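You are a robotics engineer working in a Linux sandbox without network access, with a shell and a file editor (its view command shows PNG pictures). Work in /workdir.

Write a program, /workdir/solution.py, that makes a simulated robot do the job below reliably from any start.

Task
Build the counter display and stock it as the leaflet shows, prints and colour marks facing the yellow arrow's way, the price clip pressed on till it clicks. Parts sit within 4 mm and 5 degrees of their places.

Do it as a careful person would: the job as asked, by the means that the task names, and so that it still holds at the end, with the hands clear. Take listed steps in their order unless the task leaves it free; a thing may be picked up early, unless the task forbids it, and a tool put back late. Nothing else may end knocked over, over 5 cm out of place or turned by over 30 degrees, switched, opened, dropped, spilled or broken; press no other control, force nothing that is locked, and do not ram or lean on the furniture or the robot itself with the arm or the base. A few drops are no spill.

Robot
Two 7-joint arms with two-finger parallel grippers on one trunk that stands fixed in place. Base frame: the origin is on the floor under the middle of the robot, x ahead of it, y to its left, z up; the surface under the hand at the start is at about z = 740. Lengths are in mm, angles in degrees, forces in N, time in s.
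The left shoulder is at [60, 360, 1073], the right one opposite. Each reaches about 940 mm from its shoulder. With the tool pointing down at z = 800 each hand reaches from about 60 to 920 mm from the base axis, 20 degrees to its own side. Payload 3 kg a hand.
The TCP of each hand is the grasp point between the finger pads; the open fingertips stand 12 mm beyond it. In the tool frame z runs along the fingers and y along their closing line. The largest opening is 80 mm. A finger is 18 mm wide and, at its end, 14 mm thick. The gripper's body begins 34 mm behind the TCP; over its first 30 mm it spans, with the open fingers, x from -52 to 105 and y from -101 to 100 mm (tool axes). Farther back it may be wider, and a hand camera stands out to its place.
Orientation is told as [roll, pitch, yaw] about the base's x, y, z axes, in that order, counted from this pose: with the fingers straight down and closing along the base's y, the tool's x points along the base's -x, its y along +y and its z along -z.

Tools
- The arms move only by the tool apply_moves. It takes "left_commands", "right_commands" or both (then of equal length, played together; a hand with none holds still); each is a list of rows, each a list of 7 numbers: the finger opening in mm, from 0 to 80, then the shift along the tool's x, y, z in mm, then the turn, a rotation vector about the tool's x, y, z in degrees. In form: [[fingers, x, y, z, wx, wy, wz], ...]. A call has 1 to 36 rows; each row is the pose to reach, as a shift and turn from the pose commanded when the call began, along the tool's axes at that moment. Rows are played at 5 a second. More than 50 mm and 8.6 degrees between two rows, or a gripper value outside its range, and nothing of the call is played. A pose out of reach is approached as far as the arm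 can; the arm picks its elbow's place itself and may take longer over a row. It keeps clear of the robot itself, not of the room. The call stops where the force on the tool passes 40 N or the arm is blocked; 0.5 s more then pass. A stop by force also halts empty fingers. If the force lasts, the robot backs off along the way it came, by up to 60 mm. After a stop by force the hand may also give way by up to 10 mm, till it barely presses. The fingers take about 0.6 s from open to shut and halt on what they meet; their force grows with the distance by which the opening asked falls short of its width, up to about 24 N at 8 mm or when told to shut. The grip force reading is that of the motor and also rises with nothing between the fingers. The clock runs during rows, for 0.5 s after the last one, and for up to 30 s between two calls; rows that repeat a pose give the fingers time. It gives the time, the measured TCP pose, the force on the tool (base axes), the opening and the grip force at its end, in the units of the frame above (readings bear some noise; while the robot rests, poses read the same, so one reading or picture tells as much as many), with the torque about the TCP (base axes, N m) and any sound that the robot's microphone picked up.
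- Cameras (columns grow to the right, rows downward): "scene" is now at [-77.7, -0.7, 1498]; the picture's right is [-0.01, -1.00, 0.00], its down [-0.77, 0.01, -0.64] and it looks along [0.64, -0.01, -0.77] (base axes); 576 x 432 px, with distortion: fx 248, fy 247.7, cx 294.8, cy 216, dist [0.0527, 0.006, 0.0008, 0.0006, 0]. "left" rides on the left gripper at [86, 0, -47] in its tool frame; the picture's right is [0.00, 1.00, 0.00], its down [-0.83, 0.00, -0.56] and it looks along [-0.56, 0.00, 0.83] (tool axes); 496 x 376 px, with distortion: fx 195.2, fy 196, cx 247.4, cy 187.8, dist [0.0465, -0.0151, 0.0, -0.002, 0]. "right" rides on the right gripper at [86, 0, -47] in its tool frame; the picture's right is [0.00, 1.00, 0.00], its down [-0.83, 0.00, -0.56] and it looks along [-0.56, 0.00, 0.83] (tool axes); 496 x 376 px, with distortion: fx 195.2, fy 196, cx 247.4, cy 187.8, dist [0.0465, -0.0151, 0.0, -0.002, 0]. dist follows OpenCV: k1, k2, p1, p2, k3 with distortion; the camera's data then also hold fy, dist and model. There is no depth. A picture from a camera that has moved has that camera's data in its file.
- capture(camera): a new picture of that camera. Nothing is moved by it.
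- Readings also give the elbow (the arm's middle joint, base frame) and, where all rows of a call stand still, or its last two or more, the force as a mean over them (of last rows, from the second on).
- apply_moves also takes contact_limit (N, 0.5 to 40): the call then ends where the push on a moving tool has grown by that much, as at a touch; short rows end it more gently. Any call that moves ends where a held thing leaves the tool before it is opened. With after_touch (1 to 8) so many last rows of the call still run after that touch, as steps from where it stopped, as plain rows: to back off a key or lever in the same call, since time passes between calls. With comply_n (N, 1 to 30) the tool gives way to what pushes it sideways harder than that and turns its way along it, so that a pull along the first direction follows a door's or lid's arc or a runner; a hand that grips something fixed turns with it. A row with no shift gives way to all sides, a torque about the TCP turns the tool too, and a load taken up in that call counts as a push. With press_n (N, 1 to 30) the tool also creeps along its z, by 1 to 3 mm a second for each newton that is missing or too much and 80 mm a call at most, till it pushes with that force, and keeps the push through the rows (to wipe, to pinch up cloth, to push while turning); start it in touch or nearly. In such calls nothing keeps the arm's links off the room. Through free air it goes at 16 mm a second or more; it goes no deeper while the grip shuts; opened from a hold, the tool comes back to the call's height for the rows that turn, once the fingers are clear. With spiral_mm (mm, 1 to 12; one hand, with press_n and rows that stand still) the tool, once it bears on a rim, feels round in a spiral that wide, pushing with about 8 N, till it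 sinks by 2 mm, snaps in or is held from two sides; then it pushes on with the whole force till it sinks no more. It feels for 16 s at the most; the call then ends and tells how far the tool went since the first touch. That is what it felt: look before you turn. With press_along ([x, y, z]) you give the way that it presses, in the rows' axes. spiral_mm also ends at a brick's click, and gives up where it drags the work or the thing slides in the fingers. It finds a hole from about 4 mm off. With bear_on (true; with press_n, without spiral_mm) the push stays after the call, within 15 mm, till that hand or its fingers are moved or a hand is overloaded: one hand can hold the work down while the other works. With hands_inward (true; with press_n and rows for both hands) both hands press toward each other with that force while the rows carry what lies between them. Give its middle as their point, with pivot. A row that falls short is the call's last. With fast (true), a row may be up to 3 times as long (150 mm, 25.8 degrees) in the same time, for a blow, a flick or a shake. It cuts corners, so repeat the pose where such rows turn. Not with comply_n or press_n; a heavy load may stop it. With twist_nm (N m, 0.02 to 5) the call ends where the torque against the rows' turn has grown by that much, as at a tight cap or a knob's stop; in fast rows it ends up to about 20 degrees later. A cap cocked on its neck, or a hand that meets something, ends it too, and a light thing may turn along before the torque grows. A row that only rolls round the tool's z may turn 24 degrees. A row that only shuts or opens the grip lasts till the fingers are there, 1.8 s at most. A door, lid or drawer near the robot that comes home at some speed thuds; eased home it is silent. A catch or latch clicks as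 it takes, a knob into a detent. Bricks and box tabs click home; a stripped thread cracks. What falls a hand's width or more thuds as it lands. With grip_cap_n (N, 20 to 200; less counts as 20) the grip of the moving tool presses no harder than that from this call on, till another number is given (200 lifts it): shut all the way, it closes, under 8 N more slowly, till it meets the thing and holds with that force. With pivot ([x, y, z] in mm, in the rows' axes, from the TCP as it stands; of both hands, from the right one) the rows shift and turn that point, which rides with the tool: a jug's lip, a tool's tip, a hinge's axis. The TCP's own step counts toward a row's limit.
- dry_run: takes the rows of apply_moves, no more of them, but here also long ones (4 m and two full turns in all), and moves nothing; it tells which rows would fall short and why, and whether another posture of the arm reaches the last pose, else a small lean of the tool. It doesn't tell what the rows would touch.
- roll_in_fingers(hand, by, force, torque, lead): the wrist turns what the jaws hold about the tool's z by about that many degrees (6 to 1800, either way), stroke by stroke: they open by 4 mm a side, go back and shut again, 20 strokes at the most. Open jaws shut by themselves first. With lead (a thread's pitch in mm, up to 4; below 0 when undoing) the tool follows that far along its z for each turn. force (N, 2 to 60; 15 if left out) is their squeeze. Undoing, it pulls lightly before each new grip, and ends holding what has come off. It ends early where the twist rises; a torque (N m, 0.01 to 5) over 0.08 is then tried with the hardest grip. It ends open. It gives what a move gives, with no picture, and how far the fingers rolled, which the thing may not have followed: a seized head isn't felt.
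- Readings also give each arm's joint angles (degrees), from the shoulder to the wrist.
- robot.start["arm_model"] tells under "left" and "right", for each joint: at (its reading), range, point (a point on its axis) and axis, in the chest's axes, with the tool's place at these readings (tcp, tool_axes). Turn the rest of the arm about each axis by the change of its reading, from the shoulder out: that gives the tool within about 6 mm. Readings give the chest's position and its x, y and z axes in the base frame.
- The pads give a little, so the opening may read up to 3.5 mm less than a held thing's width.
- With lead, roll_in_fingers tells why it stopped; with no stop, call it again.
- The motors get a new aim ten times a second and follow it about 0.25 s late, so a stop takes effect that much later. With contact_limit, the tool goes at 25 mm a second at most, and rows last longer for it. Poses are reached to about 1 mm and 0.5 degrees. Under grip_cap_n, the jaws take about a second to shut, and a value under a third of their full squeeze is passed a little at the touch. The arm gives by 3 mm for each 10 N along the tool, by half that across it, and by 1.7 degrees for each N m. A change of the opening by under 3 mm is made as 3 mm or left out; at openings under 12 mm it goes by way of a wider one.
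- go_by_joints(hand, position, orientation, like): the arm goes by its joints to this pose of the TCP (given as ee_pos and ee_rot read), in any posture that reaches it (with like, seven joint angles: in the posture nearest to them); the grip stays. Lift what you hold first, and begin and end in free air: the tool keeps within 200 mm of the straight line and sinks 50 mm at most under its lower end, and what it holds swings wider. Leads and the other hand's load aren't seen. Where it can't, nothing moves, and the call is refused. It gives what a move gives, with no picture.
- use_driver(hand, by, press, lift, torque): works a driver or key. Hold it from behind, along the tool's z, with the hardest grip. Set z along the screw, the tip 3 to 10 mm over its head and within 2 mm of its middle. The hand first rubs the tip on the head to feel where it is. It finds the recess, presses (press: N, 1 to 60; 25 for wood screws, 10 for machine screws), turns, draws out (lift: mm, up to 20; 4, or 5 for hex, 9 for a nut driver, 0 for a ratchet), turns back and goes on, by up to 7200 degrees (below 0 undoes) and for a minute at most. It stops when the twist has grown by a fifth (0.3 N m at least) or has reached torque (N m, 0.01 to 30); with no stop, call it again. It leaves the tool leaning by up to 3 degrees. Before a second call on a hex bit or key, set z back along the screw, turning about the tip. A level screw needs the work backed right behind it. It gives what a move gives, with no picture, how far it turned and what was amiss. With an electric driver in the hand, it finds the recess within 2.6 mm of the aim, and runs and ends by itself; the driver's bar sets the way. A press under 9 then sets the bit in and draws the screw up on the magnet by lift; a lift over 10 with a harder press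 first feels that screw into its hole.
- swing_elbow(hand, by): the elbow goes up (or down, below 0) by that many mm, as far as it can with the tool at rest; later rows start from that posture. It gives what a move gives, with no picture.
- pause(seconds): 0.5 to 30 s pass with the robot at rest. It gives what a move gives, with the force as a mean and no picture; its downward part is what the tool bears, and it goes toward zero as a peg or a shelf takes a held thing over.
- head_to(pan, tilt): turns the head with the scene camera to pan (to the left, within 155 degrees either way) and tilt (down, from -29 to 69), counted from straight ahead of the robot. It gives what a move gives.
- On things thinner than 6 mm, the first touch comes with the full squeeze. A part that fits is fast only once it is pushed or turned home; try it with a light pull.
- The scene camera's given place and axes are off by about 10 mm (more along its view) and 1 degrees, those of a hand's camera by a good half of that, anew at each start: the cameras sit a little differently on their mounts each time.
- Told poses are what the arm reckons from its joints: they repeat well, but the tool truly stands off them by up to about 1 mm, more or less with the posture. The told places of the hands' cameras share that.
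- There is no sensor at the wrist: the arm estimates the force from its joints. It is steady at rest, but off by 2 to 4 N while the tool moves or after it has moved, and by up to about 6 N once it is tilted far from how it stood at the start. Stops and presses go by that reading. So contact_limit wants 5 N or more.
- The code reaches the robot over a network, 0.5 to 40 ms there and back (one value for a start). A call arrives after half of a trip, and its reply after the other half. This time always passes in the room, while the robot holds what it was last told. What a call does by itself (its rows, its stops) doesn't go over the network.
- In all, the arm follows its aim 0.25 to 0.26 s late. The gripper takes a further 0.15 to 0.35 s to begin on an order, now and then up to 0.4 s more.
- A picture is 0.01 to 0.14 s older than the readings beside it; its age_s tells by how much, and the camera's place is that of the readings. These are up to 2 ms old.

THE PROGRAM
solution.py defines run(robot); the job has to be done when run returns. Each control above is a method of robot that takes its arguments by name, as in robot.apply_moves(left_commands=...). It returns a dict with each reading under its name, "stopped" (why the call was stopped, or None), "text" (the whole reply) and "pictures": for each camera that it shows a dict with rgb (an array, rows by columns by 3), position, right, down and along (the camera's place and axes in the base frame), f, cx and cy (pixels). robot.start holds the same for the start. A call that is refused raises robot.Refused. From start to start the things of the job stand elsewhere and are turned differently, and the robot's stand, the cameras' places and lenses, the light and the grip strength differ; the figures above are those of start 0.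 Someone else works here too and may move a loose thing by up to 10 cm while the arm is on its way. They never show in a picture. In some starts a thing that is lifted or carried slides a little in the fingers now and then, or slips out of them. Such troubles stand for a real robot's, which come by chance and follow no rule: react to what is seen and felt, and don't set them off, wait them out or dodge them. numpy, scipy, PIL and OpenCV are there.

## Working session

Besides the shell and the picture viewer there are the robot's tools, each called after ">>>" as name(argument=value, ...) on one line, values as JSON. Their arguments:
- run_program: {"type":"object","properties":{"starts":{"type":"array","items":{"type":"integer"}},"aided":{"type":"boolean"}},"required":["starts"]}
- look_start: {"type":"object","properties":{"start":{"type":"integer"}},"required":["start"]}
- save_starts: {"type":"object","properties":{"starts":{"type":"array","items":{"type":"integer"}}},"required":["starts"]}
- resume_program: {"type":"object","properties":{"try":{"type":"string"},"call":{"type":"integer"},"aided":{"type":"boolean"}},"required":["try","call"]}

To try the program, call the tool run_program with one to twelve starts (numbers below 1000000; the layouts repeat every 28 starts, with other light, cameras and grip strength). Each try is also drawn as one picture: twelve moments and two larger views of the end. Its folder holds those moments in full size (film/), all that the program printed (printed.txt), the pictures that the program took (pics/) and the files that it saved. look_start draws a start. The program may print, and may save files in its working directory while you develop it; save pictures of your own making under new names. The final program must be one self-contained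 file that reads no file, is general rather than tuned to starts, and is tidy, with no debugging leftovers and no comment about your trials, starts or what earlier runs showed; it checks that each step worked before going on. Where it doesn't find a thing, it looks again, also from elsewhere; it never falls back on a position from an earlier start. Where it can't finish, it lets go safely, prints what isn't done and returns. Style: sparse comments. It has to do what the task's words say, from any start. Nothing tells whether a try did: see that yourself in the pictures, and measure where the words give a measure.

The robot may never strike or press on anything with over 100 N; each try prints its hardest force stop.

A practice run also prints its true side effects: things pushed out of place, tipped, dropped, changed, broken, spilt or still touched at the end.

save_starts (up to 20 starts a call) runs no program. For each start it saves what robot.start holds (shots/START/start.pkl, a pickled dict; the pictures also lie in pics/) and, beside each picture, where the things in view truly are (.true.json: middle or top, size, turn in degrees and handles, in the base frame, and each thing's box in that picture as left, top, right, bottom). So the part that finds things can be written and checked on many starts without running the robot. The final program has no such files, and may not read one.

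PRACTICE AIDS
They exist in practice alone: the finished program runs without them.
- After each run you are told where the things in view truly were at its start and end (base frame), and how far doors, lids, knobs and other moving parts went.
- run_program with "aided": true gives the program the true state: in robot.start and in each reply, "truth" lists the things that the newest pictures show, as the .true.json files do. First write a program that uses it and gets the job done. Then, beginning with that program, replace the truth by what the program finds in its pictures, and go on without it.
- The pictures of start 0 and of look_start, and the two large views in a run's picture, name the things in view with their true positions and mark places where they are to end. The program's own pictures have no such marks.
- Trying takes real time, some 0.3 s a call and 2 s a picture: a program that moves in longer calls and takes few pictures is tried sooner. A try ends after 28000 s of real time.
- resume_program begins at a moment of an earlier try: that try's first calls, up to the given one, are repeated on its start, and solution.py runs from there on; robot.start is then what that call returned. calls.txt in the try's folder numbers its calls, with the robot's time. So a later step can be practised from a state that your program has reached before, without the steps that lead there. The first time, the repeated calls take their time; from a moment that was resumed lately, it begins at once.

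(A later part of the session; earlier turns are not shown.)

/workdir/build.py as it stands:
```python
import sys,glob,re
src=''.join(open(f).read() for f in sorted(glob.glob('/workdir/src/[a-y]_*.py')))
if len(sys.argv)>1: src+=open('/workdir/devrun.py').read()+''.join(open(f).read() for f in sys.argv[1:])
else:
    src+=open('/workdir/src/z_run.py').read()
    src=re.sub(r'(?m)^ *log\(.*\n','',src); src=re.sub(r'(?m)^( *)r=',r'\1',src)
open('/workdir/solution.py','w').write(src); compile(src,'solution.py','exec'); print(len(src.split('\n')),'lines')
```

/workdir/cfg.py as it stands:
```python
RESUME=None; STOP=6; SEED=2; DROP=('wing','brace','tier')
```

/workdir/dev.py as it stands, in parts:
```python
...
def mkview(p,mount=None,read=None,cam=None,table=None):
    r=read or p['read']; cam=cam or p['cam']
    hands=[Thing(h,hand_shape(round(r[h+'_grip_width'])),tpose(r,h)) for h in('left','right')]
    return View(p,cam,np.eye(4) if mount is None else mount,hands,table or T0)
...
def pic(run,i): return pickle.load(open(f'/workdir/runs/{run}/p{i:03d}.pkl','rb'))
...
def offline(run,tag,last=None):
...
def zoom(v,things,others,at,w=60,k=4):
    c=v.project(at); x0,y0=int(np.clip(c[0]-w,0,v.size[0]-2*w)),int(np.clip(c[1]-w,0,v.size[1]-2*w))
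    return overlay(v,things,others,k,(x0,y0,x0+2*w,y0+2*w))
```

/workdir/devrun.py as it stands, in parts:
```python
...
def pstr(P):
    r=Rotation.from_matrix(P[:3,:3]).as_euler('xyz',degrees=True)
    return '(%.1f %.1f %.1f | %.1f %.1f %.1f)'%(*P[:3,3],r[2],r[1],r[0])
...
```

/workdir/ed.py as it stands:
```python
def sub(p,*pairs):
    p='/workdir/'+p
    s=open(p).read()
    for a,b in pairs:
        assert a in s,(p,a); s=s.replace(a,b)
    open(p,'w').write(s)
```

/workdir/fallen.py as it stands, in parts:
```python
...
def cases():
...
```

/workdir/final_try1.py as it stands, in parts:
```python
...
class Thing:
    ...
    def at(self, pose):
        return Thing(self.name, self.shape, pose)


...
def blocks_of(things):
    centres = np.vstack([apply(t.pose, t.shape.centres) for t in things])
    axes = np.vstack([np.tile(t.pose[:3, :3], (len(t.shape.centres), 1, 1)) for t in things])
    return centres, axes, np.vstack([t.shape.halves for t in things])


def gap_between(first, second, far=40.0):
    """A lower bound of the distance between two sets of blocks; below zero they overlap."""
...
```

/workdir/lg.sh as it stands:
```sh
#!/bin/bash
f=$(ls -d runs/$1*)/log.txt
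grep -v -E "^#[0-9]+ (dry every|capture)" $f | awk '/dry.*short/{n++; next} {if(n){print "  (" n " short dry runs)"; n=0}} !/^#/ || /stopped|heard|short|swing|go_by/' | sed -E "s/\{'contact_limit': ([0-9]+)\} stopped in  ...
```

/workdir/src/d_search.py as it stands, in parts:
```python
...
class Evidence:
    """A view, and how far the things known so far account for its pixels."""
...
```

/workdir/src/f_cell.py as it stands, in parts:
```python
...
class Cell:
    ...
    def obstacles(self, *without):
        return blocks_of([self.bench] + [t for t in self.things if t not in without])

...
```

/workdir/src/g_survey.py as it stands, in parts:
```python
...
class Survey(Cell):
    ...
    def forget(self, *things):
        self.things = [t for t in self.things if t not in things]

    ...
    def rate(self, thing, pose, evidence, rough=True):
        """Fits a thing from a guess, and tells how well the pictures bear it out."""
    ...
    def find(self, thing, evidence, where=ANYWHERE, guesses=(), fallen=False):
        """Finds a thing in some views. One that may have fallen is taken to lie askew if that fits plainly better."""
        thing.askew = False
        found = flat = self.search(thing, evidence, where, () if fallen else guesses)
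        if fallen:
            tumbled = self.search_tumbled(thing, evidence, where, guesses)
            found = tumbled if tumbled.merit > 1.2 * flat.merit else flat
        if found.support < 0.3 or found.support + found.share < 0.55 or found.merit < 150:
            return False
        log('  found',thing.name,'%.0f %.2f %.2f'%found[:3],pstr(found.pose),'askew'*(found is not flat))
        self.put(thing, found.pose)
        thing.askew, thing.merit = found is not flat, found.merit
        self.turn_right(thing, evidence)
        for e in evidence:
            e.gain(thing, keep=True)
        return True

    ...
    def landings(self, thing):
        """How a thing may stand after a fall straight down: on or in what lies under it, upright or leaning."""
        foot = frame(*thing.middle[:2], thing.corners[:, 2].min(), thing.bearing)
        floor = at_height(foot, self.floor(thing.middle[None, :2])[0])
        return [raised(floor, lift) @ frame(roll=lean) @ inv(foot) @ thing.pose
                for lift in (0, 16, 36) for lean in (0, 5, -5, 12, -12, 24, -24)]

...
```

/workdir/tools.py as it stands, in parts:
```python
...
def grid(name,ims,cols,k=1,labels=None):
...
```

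```bash
cd /workdir && cat > t35.py <<'E'
from fallen import *
ims=[]
for c in cases():
  if c[0] in('035_start5','035_start26','035_start9') or (c[0],c[2])==('035_start1','brace'):
    run,step,name,P,tr,dr=c
    J=offline(run,step+(name=='brace')); t=J.part[name]; home=offline(run,step).part[name].pose; J.forget(t)
    V=[mkview(p,getattr(J,p['cam']).mount,table=J.table) for p in (pic(run,i) for i in P)]
    ev=[Evidence(v,J.things) for v in V]; t.pose=dr; t.askew=True
    F=sorted([J.rate(t,g,ev) for g in [home]+J.landings(t)],key=lambda f:-f.support)
    print(run,pstr(home),pstr(dr))
    for f in F[:3]: print(np.round(f[:3],2),pstr(f.pose),round(gap_between(blocks_of([t.at(f.pose)]),J.obstacles(t)),1))
    t.pose=F[0].pose; ims+=[zoom(v,[t],J.things,t.middle,100,2) for v in V]
grid('a',ims,4,1)
E
python t35.py; grep -n "def loosely" -A10 src/c_vision.py; grep -n "^def fit" -A42 src/c_vision.py
```

```text
035_start1 (401.4 202.5 749.0 | yaw 0.60 p 0.00 r -0.21) (452.2 252.2 936.9 | yaw -5.00 p -0.10 r -0.10)
[1929.62    0.59    0.47] (453.9 254.9 766.3 | yaw -5.79 p 0.96 r 0.05) 2.2
[1924.48    0.59    0.47] (453.8 255.0 766.0 | yaw -5.80 p 0.93 r 0.16) 1.9
[1926.43    0.59    0.47] (452.2 255.1 766.5 | yaw -5.77 p 1.00 r 0.04) 2.3
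035_start26 (610.0 437.5 749.0 | yaw -93.61 p -0.21 r -0.00) (610.4 437.5 872.8 | yaw -93.60 p -0.10 r 0.00)
[579.41   0.03   0.4 ] (609.2 438.0 749.2 | yaw -93.63 p 3.92 r -0.01) -0.1
[576.04   0.03   0.4 ] (609.2 438.0 749.2 | yaw -93.63 p 3.92 r -0.01) -0.1
[570.94   0.03   0.4 ] (609.2 438.0 749.2 | yaw -93.63 p 3.92 r 0.01) -0.1
035_start5 (660.9 330.3 749.0 | yaw -98.78 p 0.08 r -0.00) (659.1 330.9 873.1 | yaw -98.80 p 0.30 r -0.10)
[600.97   0.08   0.38] (659.1 329.7 749.4 | yaw -98.91 p -2.81 r 0.14) -0.4
[587.69   0.08   0.38] (659.0 329.8 749.5 | yaw -98.91 p -2.81 r 0.11) -0.4
[584.33   0.08   0.38] (659.0 329.8 749.5 | yaw -98.91 p -2.81 r 0.10) -0.4
035_start9 (372.0 381.2 749.0 | yaw -94.66 p 0.15 r -0.00) (371.4 381.7 873.7 | yaw -94.50 p 0.20 r 0.00)
[214.15  -0.16   0.41] (371.6 381.4 746.7 | yaw -94.70 p 0.12 r 0.35) -2.8
[253.48  -0.17   0.41] (371.3 381.3 749.1 | yaw -94.67 p 0.09 r 0.22) -0.3
[254.4   -0.17   0.41] (371.4 381.3 749.1 | yaw -94.67 p 0.09 r 0.23) -0.3
198:def loosely(thing, shift, turn, askew):
199-    return Free([thing], [shift, shift, shift * askew, turn * askew, turn * askew, turn], frame(*thing.middle))
200-
201-
202-def fit(views, things, frees, others=(), radii=(8, 3), tries=400):
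203-    """Moves the frees' members till the things' edges lie on the pictures'. Gives each thing's support."""
204-    others = [t for t in others if t not in things]
205-    first = {m: m.pose for m in [*views, *things, *(m for f in frees for m in f.members)]}
206-    slots = np.cumsum([0] + [len(f.axes) for f in frees])
207-    sigma = np.concatenate([f.sigma for f in frees] + [[]])
208-
202:def fit(views, things, frees, others=(), radii=(8, 3), tries=400):
203-    """Moves the frees' members till the things' edges lie on the pictures'. Gives each thing's support."""
204-    others = [t for t in others if t not in things]
205-    first = {m: m.pose for m in [*views, *things, *(m for f in frees for m in f.members)]}
206-    slots = np.cumsum([0] + [len(f.axes) for f in frees])
207-    sigma = np.concatenate([f.sigma for f in frees] + [[]])
208-
209-    def pose_of(member, state):
210-        pose = first[member]
211-        for free, start in zip(frees, slots):
212-            if member in free.members:
213-                value = np.zeros(6)
214-                value[free.axes] = (state * sigma)[start:start + len(free.axes)]
215-                pose = free.move(pose, value)
216-        return pose
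217-
218-    def slopes(edges, state):
219-        out = np.zeros((len(edges.owner), len(state)))
220-        for number in np.unique(edges.owner):
221-            rows, thing = np.flatnonzero(edges.owner == number), things[number]
222-            for free, start in zip(frees, slots):
223-                if thing in free.members or edges.view in free.members:
224-                    for k in range(start, start + len(free.axes)):
225-                        nudged = state.copy()
226-                        nudged[k] += 0.02 / sigma[k]
227-                        pixels = edges.view.project(apply(pose_of(thing, nudged), edges.local[rows]),
228-                                                    pose_of(edges.view, nudged))
229-                        out[rows, k] = ((pixels - edges.pixels[rows]) * edges.normal[rows]).sum(1) * sigma[k] / 0.02
230-        return out
231-
232-    state = np.zeros(len(sigma))
233-    for stage, radius in enumerate(radii):
234-        sets = [Edges(view, things, others, radius, 5 if radius > 6 else 3.5) for view in views]
235-        strength, place = np.vstack([e.strength for e in sets]), np.vstack([e.place for e in sets])
236-        jacobian = np.vstack([slopes(e, state) for e in sets])
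237-        starts = [np.zeros(len(state))]
238-        if stage == 0 and tries and len(state) and len(strength):
239-            starts += promising(jacobian, strength, tries)
240-        step, match, information = max((settle(jacobian, strength, place, state, s, radius) for s in starts),
241-                                       key=lambda r: r[1].sum() - 2 * ((state + r[0]) ** 2).sum())
242-        state = state + step
243-        for member in first:
244-            member.pose = pose_of(member, state)
```

View /workdir/v/a.png

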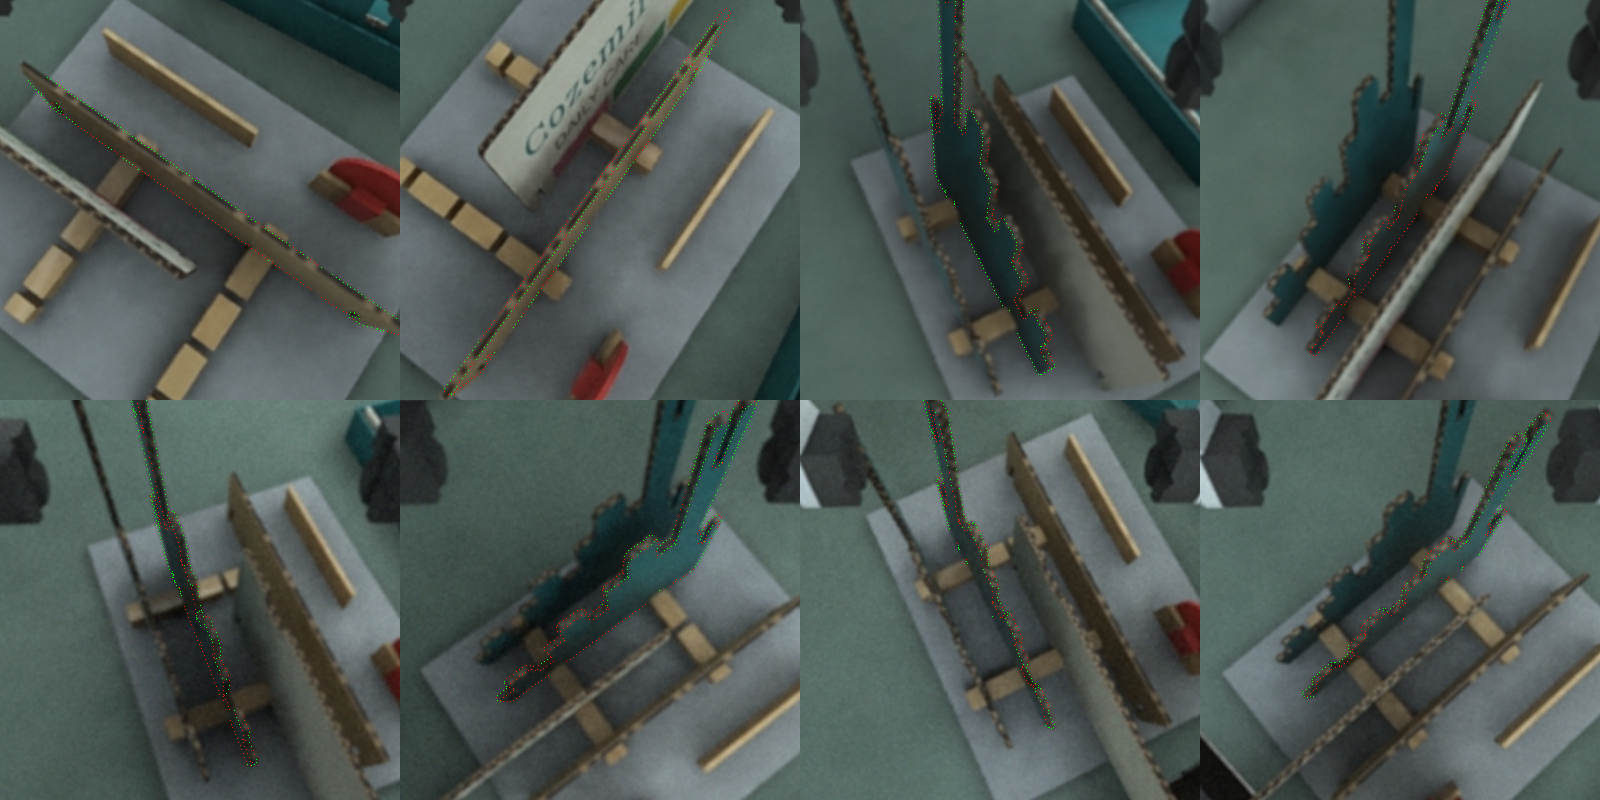

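```bash
cd /workdir && python - <<'E'
from ed import sub
sub('src/g_survey.py',('''        if found.support < 0.3 or found.support + found.share < 0.55 or found.merit < 150:
''','''        share = max(found.share, 0.21) if thing in self.wings else found.share
        if found.support < 0.3 or found.support + share < 0.55 or found.merit < 150:
'''))
E
echo "RESUME=None; STOP=3; SEED=3; DROP=('wing','brace')" > cfg.py; python build.py cfg.py devstate.py xd.py
```

```text
2618 lines
```

>>> run_program(starts=[5,26,6,9])

```text
start 5: the program ran to its end; ended at 193 s after 123 calls; force stops 0; side effects: none; picture: runs/036_start5/film.png
truly, at the start (base frame, mm): display base middle [672.0, -13.0, 758.0], turned -101.0 degrees; stepped wing middle [665.0, 363.0, 849.0], turned -99.0 degrees; stepped wing middle [660.0, 329.0, 849.0], turned -99.0 degrees; back brace middle [649.0, 260.0, 777.0], turned -9.0 degrees; header card middle [654.0, 295.0, 799.0], turned -9.0 degrees; round topper middle [562.0, 218.0, 785.0], turned -9.0 degrees; lip balm tier middle [712.0, -310.0, 762.0], turned -90.0 degrees; lip balm carton middle [518.0, -310.0, 785.0], turned -90.0 degrees; lip balm carton middle [518.0, -198.0, 785.0], turned -90.0 degrees; lip balm carton middle [559.0, -515.0, 751.0], turned 1.0 degrees; serum tier middle [778.0, -310.0, 762.0], turned -90.0 degrees; serum bottle middle [518.0, -366.0, 788.0], turned -90.0 degrees; serum bottle middle [576.0, -343.0, 788.0], turned -90.0 degrees; serum bottle middle [682.0, -485.0, 779.0], turned -120.0 degrees; cream tier middle [646.0, -310.0, 762.0], turned -90.0 degrees; cream carton middle [484.0, -483.0, 782.0], turned -163.0 degrees
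truly, at the end (base frame, mm): display base middle [672.0, -14.0, 758.0], turned -101.0 degrees; stepped wing middle [665.0, 364.0, 849.0], turned -99.0 degrees; stepped wing middle [670.0, 335.0, 849.0], turned -99.0 degrees; back brace middle [649.0, 260.0, 777.0], turned -9.0 degrees; header card middle [555.0, 310.0, 799.0], turned -9.0 degrees; round topper middle [562.0, 218.0, 785.0], turned -9.0 degrees; lip balm tier middle [712.0, -310.0, 762.0], turned -90.0 degrees; lip balm carton middle [518.0, -310.0, 785.0], turned -90.0 degrees; lip balm carton middle [518.0, -198.0, 785.0], turned -90.0 degrees; lip balm carton middle [559.0, -515.0, 751.0], turned 1.0 degrees; serum tier middle [778.0, -310.0, 762.0], turned -90.0 degrees; serum bottle middle [518.0, -366.0, 788.0], turned -90.0 degrees; serum bottle middle [576.0, -343.0, 788.0], turned -90.0 degrees; serum bottle middle [682.0, -485.0, 779.0], turned -120.0 degrees; cream tier middle [646.0, -310.0, 762.0], turned -90.0 degrees; cream carton middle [484.0, -483.0, 782.0], turned -163.0 degrees
the near wing has left the fingers; looking for it again

start 26: the program ran to its end; ended at 416 s after 362 calls; force stops 0; side effects: cd price is still touched; picture: runs/036_start26/film.png
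truly, at the start (base frame, mm): display base middle [683.0, 111.0, 758.0], turned -93.0 degrees; stepped wing middle [613.0, 472.0, 849.0], turned -94.0 degrees; stepped wing middle [611.0, 437.0, 849.0], turned -94.0 degrees; back brace middle [606.0, 368.0, 777.0], turned -4.0 degrees; header card middle [608.0, 403.0, 799.0], turned -4.0 degrees; round topper middle [522.0, 318.0, 785.0], turned -4.0 degrees; lip balm tier middle [697.0, -203.0, 762.0], turned -91.0 degrees; lip balm carton middle [503.0, -199.0, 785.0], turned -91.0 degrees; lip balm carton middle [495.0, -380.0, 776.0], turned 158.0 degrees; lip balm carton middle [565.0, -403.0, 751.0], turned 1.0 degrees; serum tier middle [763.0, -204.0, 762.0], turned -91.0 degrees; serum bottle middle [502.0, -255.0, 788.0], turned -91.0 degrees; serum bottle middle [560.0, -233.0, 788.0], turned -91.0 degrees; serum bottle middle [504.0, -143.0, 788.0], turned -91.0 degrees; cream tier middle [631.0, -201.0, 762.0], turned -91.0 degrees; cream carton middle [632.0, -379.0, 782.0], turned -74.0 degrees
truly, at the end (base frame, mm): display base middle [684.0, 113.0, 799.0], turned -94.0 degrees; stepped wing middle [613.0, 472.0, 849.0], turned -94.0 degrees; stepped wing middle [611.0, 438.0, 849.0], turned -94.0 degrees; back brace middle [606.0, 368.0, 777.0], turned -4.0 degrees; header card middle [608.0, 403.0, 799.0], turned -4.0 degrees; round topper middle [522.0, 318.0, 785.0], turned -4.0 degrees; lip balm tier middle [697.0, -203.0, 762.0], turned -91.0 degrees; lip balm carton middle [503.0, -199.0, 785.0], turned -91.0 degrees; lip balm carton middle [495.0, -380.0, 776.0], turned 158.0 degrees; lip balm carton middle [565.0, -403.0, 751.0], turned 1.0 degrees; serum tier middle [763.0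, -204.0, 762.0], turned -91.0 degrees; serum bottle middle [502.0, -255.0, 788.0], turned -91.0 degrees; serum bottle middle [560.0, -233.0, 788.0], turned -91.0 degrees; cream tier middle [631.0, -201.0, 762.0], turned -91.0 degrees; cream carton middle [632.0, -379.0, 782.0], turned -74.0 degrees; cream carton middle [561.0, -167.0, 791.0], turned -91.0 degrees
the base is not where it was; looking for it again

start 6: the program ran to its end; ended at 450 s after 281 calls; force stops 0; side effects: none; picture: runs/036_start6/film.png
truly, at the start (base frame, mm): display base middle [553.0, 61.0, 758.0], turned -8.0 degrees; stepped wing middle [592.0, 404.0, 849.0], turned -89.0 degrees; stepped wing middle [593.0, 369.0, 849.0], turned -89.0 degrees; back brace middle [593.0, 299.0, 777.0], turned 1.0 degrees; header card middle [592.0, 334.0, 799.0], turned 1.0 degrees; round topper middle [513.0, 243.0, 785.0], turned 1.0 degrees; lip balm tier middle [653.0, -242.0, 762.0], turned -86.0 degrees; lip balm carton middle [460.0, -257.0, 785.0], turned -86.0 degrees; lip balm carton middle [451.0, -146.0, 785.0], turned -86.0 degrees; lip balm carton middle [443.0, -427.0, 776.0], turned -131.0 degrees; serum tier middle [735.0, -323.0, 762.0], turned 102.0 degrees; serum bottle middle [464.0, -313.0, 788.0], turned -86.0 degrees; serum bottle middle [520.0, -286.0, 788.0], turned -86.0 degrees; serum bottle middle [455.0, -201.0, 788.0], turned -86.0 degrees; cream tier middle [587.0, -247.0, 762.0], turned -86.0 degrees; cream carton middle [581.0, -461.0, 758.0], turned 77.0 degrees
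truly, at the end (base frame, mm): display base middle [554.0, 61.0, 758.0], turned -8.0 degrees; stepped wing middle [665.0, 56.0, 844.0], turned -8.0 degrees; stepped wing middle [445.0, 88.0, 844.0], turned -8.0 degrees; back brace middle [567.0, 154.0, 812.0], turned -8.0 degrees; header card middle [512.0, 336.0, 799.0], turned 0.0 degrees; round topper middle [513.0, 242.0, 785.0], turned 1.0 degrees; lip balm carton middle [460.0, -257.0, 785.0], turned -86.0 degrees; lip balm carton middle [451.0, -146.0, 785.0], turned -86.0 degrees; lip balm carton middle [443.0, -427.0, 776.0], turned -131.0 degrees; serum tier middle [735.0, -323.0, 762.0], turned 102.0 degrees; serum bottle middle [464.0, -313.0, 788.0], turned -86.0 degrees; serum bottle middle [520.0, -286.0, 788.0], turned -86.0 degrees; serum bottle middle [455.0, -201.0, 788.0], turned -86.0 degrees; cream tier middle [587.0, -247.0, 762.0], turned -86.0 degrees; cream carton middle [581.0, -461.0, 758.0], turned 77.0 degrees; cream carton middle [510.0, -154.0, 791.0], turned -86.0 degrees
the near wing has left the fingers; looking for it again
the far wing has left the fingers; looking for it again
the brace has left the fingers; looking for it again
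the header is not where it was; looking for it again

start 9: the program ran to its end; ended at 484 s after 302 calls; force stops 0; side effects: none; picture: runs/036_start9/film.png
truly, at the start (base frame, mm): display base middle [423.0, 36.0, 758.0], turned 13.0 degrees; stepped wing middle [375.0, 415.0, 849.0], turned -95.0 degrees; stepped wing middle [372.0, 381.0, 849.0], turned -95.0 degrees; back brace middle [366.0, 311.0, 777.0], turned -5.0 degrees; header card middle [369.0, 346.0, 799.0], turned -5.0 degrees; round topper middle [282.0, 262.0, 785.0], turned -5.0 degrees; lip balm tier middle [462.0, -260.0, 762.0], turned -90.0 degrees; lip balm carton middle [268.0, -260.0, 785.0], turned -90.0 degrees; lip balm carton middle [268.0, -148.0, 785.0], turned -90.0 degrees; lip balm carton middle [300.0, -463.0, 751.0], turned 13.0 degrees; serum tier middle [528.0, -260.0, 762.0], turned -90.0 degrees; serum bottle middle [268.0, -316.0, 788.0], turned -90.0 degrees; serum bottle middle [326.0, -293.0, 788.0], turned -90.0 degrees; serum bottle middle [268.0, -204.0, 788.0], turned -90.0 degrees; cream tier middle [396.0, -260.0, 762.0], turned -90.0 degrees; cream carton middle [326.0, -359.0, 791.0], turned -90.0 degrees
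truly, at the end (base frame, mm): display base middle [424.0, 38.0, 758.0], turned 13.0 degrees; stepped wing middle [531.0, 75.0, 844.0], turned 13.0 degrees; stepped wing middle [313.0, 25.0, 844.0], turned 13.0 degrees; back brace middle [403.0, 130.0, 812.0], turned 13.0 degrees; header card middle [288.0, 349.0, 799.0], turned -5.0 degrees; round topper middle [282.0, 262.0, 785.0], turned -5.0 degrees; lip balm tier middle [462.0, -260.0, 762.0], turned -90.0 degrees; lip balm carton middle [268.0, -260.0, 785.0], turned -90.0 degrees; lip balm carton middle [268.0, -148.0, 785.0], turned -90.0 degrees; lip balm carton middle [300.0, -463.0, 751.0], turned 13.0 degrees; serum tier middle [528.0, -260.0, 762.0], turned -90.0 degrees; serum bottle middle [268.0, -316.0, 788.0], turned -90.0 degrees; serum bottle middle [326.0, -293.0, 788.0], turned -90.0 degrees; serum bottle middle [268.0, -204.0, 788.0], turned -90.0 degrees; cream tier middle [396.0, -260.0, 762.0], turned -90.0 degrees; cream carton middle [326.0, -359.0, 791.0], turned -90.0 degrees
the near wing has left the fingers; looking for it again
the far wing has left the fingers; looking for it again
the brace has left the fingers; looking for it again
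```

```bash
cd /workdir; python an.py 036 | cut -c1-420
```

```text
##### 036_start26
  0 clip @48 | FAIL Trouble('the base is not to be seen') look_for:1662 < install:2511 < run:2614 t416; slid -1 0 4 -1 -0 0 0.55; MOVED the base is not where it was
##### 036_start5
  0 clip @48 | left 2.6
  1 near wing @93 | FAIL Trouble('there is no way to take the near wing') fetch:2478 < install:2498 < run:2614 t193; DROP
##### 036_start6
  0 clip @50 | left 2.8
  1 near wing @96 | rechk -1 -1 -0 -0 0 0 0.34; DROP; plan wing left 3.6
  2 far wing @153 | DROP; plan wing left 0.4
  3 brace @210 | DROP; plan header left 11.0; rechk 0 1 -0 0 -0 0 0.21; MOVED the header is not where it was; plan brace left 12.5
##### 036_start9
  1 near wing @94 | DROP; plan wing left 5.1
  2 far wing @156 | DROP; plan wing left 1.5
  3 brace @221 | DROP; plan brace left 6.8; slid 1 0 -5 -0 0 -0 0.63; left 3.8; sits 0 0 4 0 0 0
```

```bash
cd /workdir && ls && cat cfg.py && wc -l src/*.py && ./lg.sh 036_start26 200 | head -60
```

```text
an.py
ba.py
base0.py
build.py
cal0.pkl
cfg.py
dev.py
devrun.py
devstate.py
ed.py
fallen.py
final_try1.py
kin.py
kk.sh
last.py
layouts.txt
lg.sh
meas.py
o1.txt
o2.txt
pics
runs
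shots
solution.py
src
src_bak1
src_bak2
start0
t1.pkl
t1.py
t10.py
t11.py
t12.py
t13.py
t14.py
t15.py
t16.py
t17.py
t18.py
t19.py
t2.py
t20.py
t21.py
t22.py
t23.py
t24.py
t25.py
t26.py
t27.py
t28.py
t29.py
t3.py
t30.py
t31.py
t32.py
t33.py
t34.py
t35.py
t4.py
t5.py
t6.py
t7.py
t8.py
t9.py
tools.py
v
why.py
x1.py
x2.py
x3.py
x4.py
x5.py
xd.py
xs.py
RESUME=None; STOP=3; SEED=3; DROP=('wing','brace')
   264 src/a_geom.py
   160 src/b_models.py
   281 src/c_vision.py
   188 src/d_search.py
   120 src/e_arm.py
   252 src/f_cell.py
   435 src/g_survey.py
   329 src/h_plan.py
   268 src/i_hands.py
   242 src/j_job.py
    15 src/z_run.py
  2554 total
 search [(5787, 0.56), (1804, 0.31)]
 search [(5733, 0.55), (5728, 0.55)]
 search [(3259, 0.87), (558, 0.32)]
 search base [(3042, 0.52), (2849, 0.49), (2594, 0.47), (2570, 0.47)]
 search base [(1944, 0.42), (1916, 0.41), (1673, 0.39), (1656, 0.39)]
 search base [(4417, 0.46), (4293, 0.45), (3873, 0.43), (3758, 0.42)]
 search [(1572, 0.4), (0, 0.0)]
 search [(1205, 0.5), (386, 0.37)]
 search [(2086, 0.5), (0, 0.01)]
leaflet 0.73 0.85 (865.3 -315.9 745.0 | -84.0 0.0 -30.7)
mount left [ 2.1 2.6 8.4 0.1 -0.2 -0.1 -5.2 1.1 -0.2] 1.5
mount right [-2.2 -0.7 4.6 0.2 0.1 -0.3 -0.5 -0.2 0.6] 0.8
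 search cream tier [(9592, 0.74), (9588, 0.74), (6302, 0.62), (6301, 0.62)]
 found cream tier 9592 0.52 0.74 (630.4 -201.1 749.0 | -90.8 0.0 0.0) 
 turns cream tier [6767, 5625]
 search lip balm tier [(9536, 0.75), (9532, 0.75), (5705, 0.61), (5687, 0.61)]
 found lip balm tier 9537 0.56 0.75 (696.4 -201.9 749.0 | -90.8 0.0 0.0) 
 turns lip balm tier [6620, 5413]
 search serum tier [(9815, 0.8), (9813, 0.8), (5714, 0.65), (5713, 0.65)]
 found serum tier 9815 0.58 0.80 (762.2 -202.9 749.0 | -90.8 0.0 0.0) 
 turns serum tier [6389, 5015]
mount left [ 2.4 2.3 8.1 0.1 -0.3 -0.5] [ 0.3 -0.4 -0.3 0. -0. -0.4]
mount right [-1.6 -0.5 4.4 0.3 0. -0.1] [ 0.6 0.2 -0.3 0.1 -0.1 0.2]
tray 0.67 base 0.55 rack 0.62 brace 0.53 header 0.53 near wing 0.51 far wing 0.65 topper 0.65 cream tier 0.72 lip balm tier 0.74 serum tier 0.78 (682.7 111.4 740.0 | -93.4 0.0 0.0)
 kinds [7596, 5036, 5229]
 kinds [4663, 7374, 5882]
 kinds [4864, 6208, 6990]
 search clip [(1911, 0.67), (1871, 0.66), (927, 0.47), (841, 0.45)]
 found clip 1911 0.36 0.67 (644.7 294.5 754.4 | 166.1 0.0 90.0) 
 turns clip [1310, 1059]
 search pink cream [(3395, 0.8), (3367, 0.8), (1691, 0.62), (1680, 0.62)]
 found pink cream 3395 0.68 0.80 (631.8 -377.8 740.0 | -73.5 0.0 0.0) 
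 turns pink cream [2087, 1530]
 search green cream [(1572, 0.63), (1540, 0.63), (420, 0.38), (417, 0.38)]
 found green cream 1573 0.46 0.63 (562.2 -100.8 749.0 | -90.5 0.0 0.0) 
 turns green cream [1262, 674]
 search yellow cream [(1131, 0.57), (1120, 0.57), (177, 0.28), (177, 0.28)]
 found yellow cream 1131 0.39 0.57 (560.7 -166.7 749.0 | -89.9 0.0 0.0) 
 turns yellow cream [966, 481]
 search pink serum [(952, 0.62), (942, 0.61)]
 found pink serum 952 0.51 0.62 (501.4 -254.6 749.0 | -71.9 0.0 0.0) 
 turns pink serum [610]
 search green serum [(1077, 0.68), (1044, 0.67)]
 found green serum 1077 0.43 0.68 (559.8 -232.7 749.0 | -6.6 0.0 0.0) 
 turns green serum [525]
 search yellow serum [(471, 0.51), (154, 0.19), (66, 0.15)]
 found yellow serum 471 0.16 0.51 (503.5 -142.7 749.0 | -90.9 0.0 0.0) 
 turns yellow serum [223]
 search pink lip balm [(1146, 0.72), (1144, 0.71), (557, 0.54), (556, 0.54)]
 found pink lip balm 1146 0.57 0.72 (502.6 -198.8 749.0 | -89.4 0.0 0.0) 
 turns pink lip balm [728, 535, 500, 351]
 search green lip balm [(1441, 0.72), (1431, 0.72), (498, 0.5), (487, 0.5)]
 found green lip balm 1442 0.42 0.72 (494.9 -378.8 740.0 | 158.4 0.0 0.0) 
 turns green lip balm [757, 384, 333, 318]
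 search yellow lip balm [(1526, 0.62), (1525, 0.61), (1471, 0.61), (1469, 0.61)]
 found yellow lip balm 1526 0.71 0.62 (563.7 -365.8 751.1 | 1.2 0.0 90.0) 
 turns yellow lip balm [1545, 1543, 1543, 1539]
== step 0 clip call 48
 plan clip left 4.1 (-15.0 18.0 -15.2 | -90.0 -85.0 0.0) of 12
 recheck clip 0.50 [ 0.3 0. 0.8 0. -0. 0. ]
```

```bash
cd /workdir && cat src/i_hands.py
```

```text
# ---------------------------------------------------------------- picking up and putting in

Seat = collections.namedtuple('Seat', 'goal depth hosts play hook', defaults=(0,))
HOVER = 20.0
FIRMLY = (0.5, 0.3, 0.5, 0.4, 0.5, 0.4)
RETRIES = ((0, 0), (0, 0), (0, 1.1), (0, -1.1), (1.1, 0), (-1.1, 0), (0, 2.1), (0, -2.1), (1.3, 1.3), (-1.3, -1.3),
           (1.3, -1.3), (-1.3, 1.3), (0, 3.1), (0, -3.1))


class Handler(Planner):
    """Picks things up and sets them down, looking before and after."""

    home = None

    def nearby(self, thing, views):
        """What shares a holder with a thing and stands close to it, as far as these views show it."""
        return [t for t in self.things if t is not thing and thing.host and thing.host in (t, t.host)
                and np.linalg.norm(t.middle - thing.middle) < t.shape.radius + thing.shape.radius + 30
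                and any(view.inside(view.project(t.corners)).mean() > 0.3 for view in views)]

    def recheck(self, thing, views):
        """Brings a thing's pose up to date; it has to be about where it was."""
        before = thing.pose
        evidence = [Evidence(view, [t for t in self.things if t is not thing]) for view in views]
        things = [thing, *self.nearby(thing, views)]
        support, _ = fit(views, things, self.freedoms(things), self.things, (6, 3))[thing]
        log('  recheck',thing.name,'%.2f'%support,untwist(inv(before)@thing.pose))
        reviewed, thing.reviewed = thing.reviewed, False
        if reviewed and support < 0.25:
            thing.pose = before
            return
        if not thing.host and not thing.askew:
            stay, found = self.rate(thing, thing.pose, evidence, False), self.search(thing, evidence, (thing.middle, 130))
            if found.merit > 1.3 * stay.merit + 50 and np.linalg.norm(thing.at(found.pose).middle - thing.middle) > 4:
                thing.pose, support = found.pose, 0
        if support < 0.25 or apart(before, thing.pose)[0] > 9:
            raise Moved(thing, 'is not where it was')

    def lower(self, arm, pose, slow, limit, up=UP):
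        """Goes down to a pose, gently within some spans of height above it. Gives the height left."""
        heights, height = [], (arm.aim - pose)[:3, 3] @ up
        while height > 0:
            gentle = any(low < height < high + 3 for low, high in slow)
            height = max(0, height - (1.2 if gentle else 4.5))
            heights.append(height)
        self.move(arm, *(shifted(pose, h * up) for h in heights), rest=0, bearing=True, contact_limit=limit)
        return (arm.pose - pose)[:3, 3] @ up

    def approach(self, thing, arm, grasp, pick):
        """Brings the open fingers just over a thing, by a last look at it. Gives the pose of the grasp."""
        spin = inv(thing.pose) @ pick
        pose = pick @ grasp.pose
        over = shifted(pose, 50 * way_up(pose))
        self.make_room(arm, [pose, over])
        self.fingers(arm, grasp.opening)
        self.travel(arm, over, rest=2)
        self.recheck(thing, [self.picture(arm)])
        thing.pose = thing.pose @ spin
        pose = thing.pose @ grasp.pose
        self.move(arm, shifted(pose, 27 * way_up(pose)), rest=0)
        return pose

    def grip(self, thing, arm, grasp, pick):
        pose = self.approach(thing, arm, grasp, pick)
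        up = way_up(pose)
        if grasp.touch:
            left = self.lower(arm, shifted(pose, -3.5 * up), [(0, 14)], 5, up) - 3.5
            self.move(arm, shifted(pose, max(left + 1, -1) * up), bearing=True)
        else:
            left = self.lower(arm, pose, [(10, 24)], 8, up)
        if left > 2.5 or (grasp.width and not self.close_on(thing, arm, grasp)):
            arm.misses.append(pose)
            self.move(arm, shifted(pose, 50 * up))
            raise Moved(thing, 'could not be reached by the fingers' if left > 2.5 else 'was not between the fingers')
        self.home = thing.pose

    def close_on(self, thing, arm, grasp):
        """Shuts the fingers, and opens them again if they don't meet the width expected."""
        self.fingers(arm, 0)
        if abs(arm.opening - grasp.width + 0.5) > min(4.5, 1 + grasp.width / 4):
            self.fingers(arm, grasp.opening)
            return False
        # The jaws centre and square what they hold, and squash what is hollow.
        slip = untwist(inv(arm.pose) @ thing.pose @ grasp.pose) * [1, 0, 1, 0, 1, 0]
        arm.held, arm.grip, arm.width = thing, twist(slip) @ inv(grasp.pose), arm.opening
        if thing.hollow and abs(grasp.pose[:3, 1] @ (thing.shape.high - thing.shape.low)) < grasp.width + 1:
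            squash = np.clip(1 - (arm.opening + 0.6) / grasp.width, 0, 0.05)
            thing.shape = joined((thing.usual, np.diag([*(1 - squash * abs(grasp.pose[:3, 1])), 1])))
        thing.host, thing.askew = None, False
        arm.settle(arm.pose)
        return True

    def lift(self, arm):
        self.move(arm, raised(arm.aim, 14), step=4, rest=0, contact_limit=20)

    def let_go(self, arm, opening):
        if arm.held:
            arm.release()
            self.fingers(arm, opening)
        self.move(arm, raised(arm.aim, 22), step=12, rest=0, contact_limit=12)
        self.move(arm, raised(arm.aim, 28), rest=2)

    def watch(self, arm, final):
        """Brings the other hand's camera to where it sees the foot of the held thing from the side, if it can."""
        thing = arm.held
        low, high = thing.shape.low, thing.shape.high
        points = grid_of(thing.pose, *np.c_[low, (low + high) / 2, high][:2], [low[2] - 10, low[2] + 15])
        keep_off = [arm.hand(final, 80), arm.hand(raised(final, 70), 80), thing.at(final @ arm.grip)]
        try:
            self.aim_at(self.other(arm), points, 180 + 0.25 * thing.shape.radius, azimuth=heading(arm.pose[:, 1]),
                        dip=36, either=True, extra=self.body(arm), keep_off=keep_off)
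            return [self.other(arm)]
        except Trouble:
            log('  no watcher')
            return []

    def fit_held(self, arm, views):
        """Fits the held thing from several guesses of how it has slid; it has slid only if that fits plainly better."""
        thing = arm.held
        others = [t for t in self.things if t is not thing]
        evidence = [Evidence(view, others) for view in views]
        area = sum(e.gain(thing)[1] for e in evidence) + 200

        def rate(pose, sigma, radii, tries):
            trial = thing.at(pose)
            support, _ = fit(views, [trial], [Free([trial], sigma, arm.pose)], others, radii, tries)[trial]
            gained, covered = sum(e.gain(trial) for e in evidence)
            shift, tilt = apart(thing.pose, trial.pose)
            doubt = 0.003 * np.hypot(shift, tilt) + min(tilt, 4.5) * 1.2 / thing.shape.radius + 0.05 * (tries > 0)
            merit = support * min(1, 0.6 + 0.5 * covered / area) + gained / area - doubt
            return Find(merit, gained / area, support, trial.pose)

        finds = [rate(thing.pose, FIRMLY, (3, 2.5), 0)]
        near = [(0, down, 0) for down in range(-4, 21, 4)] + [(3, 0, 0), (-3, 0, 0), (0, 2, 4), (0, 2, -4)]
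        for slides in (near, itertools.product((0, 5, -5), (-10, 0, 5, 10, 16), (0, 8, -8, 18, -18))):
            finds += [rate(raised(arm.pose @ twist([aside, 0, 0, 0, turn, 0]) @ arm.grip, -down),
                           (2, 0.4, 2, 0.6, 2.5, 0.6), (10, 4, 2.5), 100) for aside, down, turn in slides]
            best = max(finds, key=lambda find: find.merit)
            if best.support > 0.4:
                break
        log('  held still %.2f %.2f %.2f slid %.2f %.2f %.2f'%(*finds[0][:3],*max(finds[1:],key=lambda f:f[0])[:3]),untwist(inv(arm.pose)@max(finds[1:],key=lambda f:f[0])[3]@inv(thing.pose)@arm.pose))
        if best.support > 0.2:
            thing.pose = best.pose

    def sight(self, arm, hosts, views):
        """Finds how a thing lies in the fingers and how its hosts stand. Gives how far it has slid."""
        thing, before = arm.held, arm.held.pose
        wobbles = [Free([view], [1, 1, 1, 0.15, 0.15, 0.15]) for view in views if view.camera != arm.name]
        if hosts:
            fit(views, hosts, [*self.freedoms(hosts), *wobbles], self.things, (9, 4))
        self.fit_held(arm, views)
        held = Free([thing], FIRMLY, arm.pose)
        supports = fit(views, [thing, *hosts], [held, *self.freedoms(hosts), *wobbles], self.things, (3, 2.5), 0)
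        arm.grip = inv(arm.pose) @ thing.pose
        log('  sight',thing.name,untwist(inv(arm.pose)@thing.pose@inv(before)@arm.pose),' '.join('%s %.2f/%d'%(t.name[:7],*r) for t,r in supports.items()))
        if hosts and max(supports[host][0] for host in hosts) < 0.2:
            raise Moved(self.base, 'is not where it was')
        return np.linalg.norm(thing.corners - thing.at(before).corners, axis=1).max()

    def press_home(self, arm):
        """Pushes harder and harder till there is a click."""
        for _ in range(9):
            if self.clicked() or arm.force[2] > 28:
                break
            self.move(arm, raised(arm.aim, -2), bearing=True)
        return self.clicked()

    def clicked(self):
        return any('snap' in sound or 'click' in sound for sound in self.sounds)

    def descend(self, arm, seat, hand):
        """Lowers a held thing into its seat. One with a hook first lays its long leg against what it hangs on."""
        if seat.hook:
            self.move(arm, hand(seat.depth + 9, -2.5), rest=0)
            if self.lower(arm, hand(seat.hook, -2.5), [(0, 9)], 8) > 2.5:
                return False
            self.move(arm, hand(seat.hook, 0.5), step=1, bearing=True)
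        else:
            self.move(arm, hand(seat.depth + 9), rest=0)
        self.sounds.clear()
        left = self.lower(arm, hand(-2, 0.5 if seat.hook else 0), [(seat.depth - 3, seat.depth + 3), (0, 3)], 8) - 2
        log('  lowered',arm.held.name,'left %.1f'%left)
        return left < 5 and (arm.held is not self.clip or self.press_home(arm))

    def sits(self, thing, seat, slack=1.0):
        """Whether a thing is in its seat, as far as it is known."""
        off = abs(untwist(inv(seat.goal()) @ thing.pose))
        if thing.round:
            off[3:] = np.degrees(np.arccos(min(1, thing.pose[2, 2]))), 0, 0
        log('  sits',thing.name,off)
        return np.linalg.norm(off[:3]) < 3.8 * slack and off[3:].max() < (7 if thing in self.wings else 4.5) * slack

    def insert(self, arm, grasp, seat, spin):
        thing = arm.held
        hosts = [t for t in seat.hosts if t in self.things]
        size = (thing.shape.high - thing.shape.low)[:2]
        lengthwise = frame(yaw=90 * size.argmax())
        along = across = end = 0

        def hand(lift, back=0):
            # A long part that was held up at one end is tried again with only that end moved.
            nudge = frame(along, across / (1 + abs(end)), 0, end * np.degrees(across / size.max()))
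            return raised(seat.goal() @ lengthwise @ nudge @ inv(lengthwise) @ frame(0, back) @ spin, lift) @ inv(arm.grip)

        self.make_room(arm, [hand(0), hand(seat.depth + HOVER)])
        self.travel(arm, hand(seat.depth + HOVER), rest=2)
        watchers = self.watch(arm, hand(0)) + [arm]
        for number, (along, across) in enumerate(RETRIES):
            for _ in range(3):
                slid = self.sight(arm, hosts, [self.picture(a) for a in watchers])
                rise = (thing.pose @ lengthwise)[2, 0] * size.max()
                if number and abs(rise) > 6:
                    end = np.sign(rise)
                if slid < 3:
                    break
                self.move(arm, hand(seat.depth + HOVER), step=20, rest=2)
            if self.descend(arm, seat, hand):
                self.move(arm, raised(arm.pose, 0.3), rest=1, bearing=True)
                if thing is not self.clip:
                    self.sight(arm, hosts, [self.picture(a) for a in watchers])
                if thing is self.clip or self.sits(thing, seat, 1.4):
                    goal, play = seat.goal() @ spin, np.multiply(seat.play, [2, 2, 0, 1, 1, 1])
                    off = np.clip(untwist(inv(goal) @ thing.pose), -play, play)
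                    self.put(thing, goal @ twist(off), self.base, seat.play)
                    self.let_go(arm, grasp.opening)
                    return
            self.move(arm, raised(arm.aim, 4), step=2, rest=0, bearing=True)
            self.move(arm, at_height(arm.aim, hand(seat.depth + HOVER)[2, 3]), step=12, rest=2)
        raise Trouble(f'the {thing.name} does not go in')

    def set_down(self, arm, opening, place):
        thing = arm.held
        self.make_room(arm, [place @ inv(arm.grip)])
        self.travel(arm, raised(place, 25) @ inv(arm.grip), rest=2)
        self.sight(arm, [], [self.picture(arm)])
        self.move(arm, raised(place, 12) @ inv(arm.grip), rest=0)
        left = self.lower(arm, raised(place, -9) @ inv(arm.grip), [(0, 12)], 6) - 9
        log('  set down',thing.name,'left %.1f'%left)
        if left < -8.3:
            raise Trouble(f'nothing bears the {thing.name}')
        self.put(thing, place)
        self.let_go(arm, opening)

    def hand_over(self, giver, opening, taker, grasp, meeting):
        """One hand holds a thing in the air, and the other takes it by another grasp."""
        thing = giver.held
        self.travel(giver, meeting @ inv(giver.grip), rest=2)
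        self.fingers(taker, grasp.opening)
        for _ in range(3):
            self.travel(taker, thing.pose @ grasp.pose @ frame(0, 0, -40), rest=2)
            view = self.picture(taker)
            self.sight(giver, [], [view, self.picture(giver)])
            view.pose, seen = view.told @ taker.mount, thing.at(thing.pose)
            r=fit([view], [seen], [Free([seen], [1.2, 1.2, 1.2, 0.3, 0.3, 0.3])], radii=(5, 2.5))
            log('  taker sees',untwist(inv(thing.pose)@seen.pose),r[seen])
            pose = seen.pose @ grasp.pose
            self.move(taker, pose @ frame(0, 0, -25), rest=0)
            if not self.move(taker, pose, step=4, contact_limit=6):
                thing.pose = seen.pose
                if self.close_on(thing, taker, grasp):
                    giver.release()
                    self.fingers(giver, opening)
                    self.move(giver, giver.aim @ frame(0, 0, -50), step=12, rest=0)
                    return
            self.move(taker, pose @ frame(0, 0, -40), step=12)
        raise Trouble(f'the {thing.name} does not pass from hand to hand')
```

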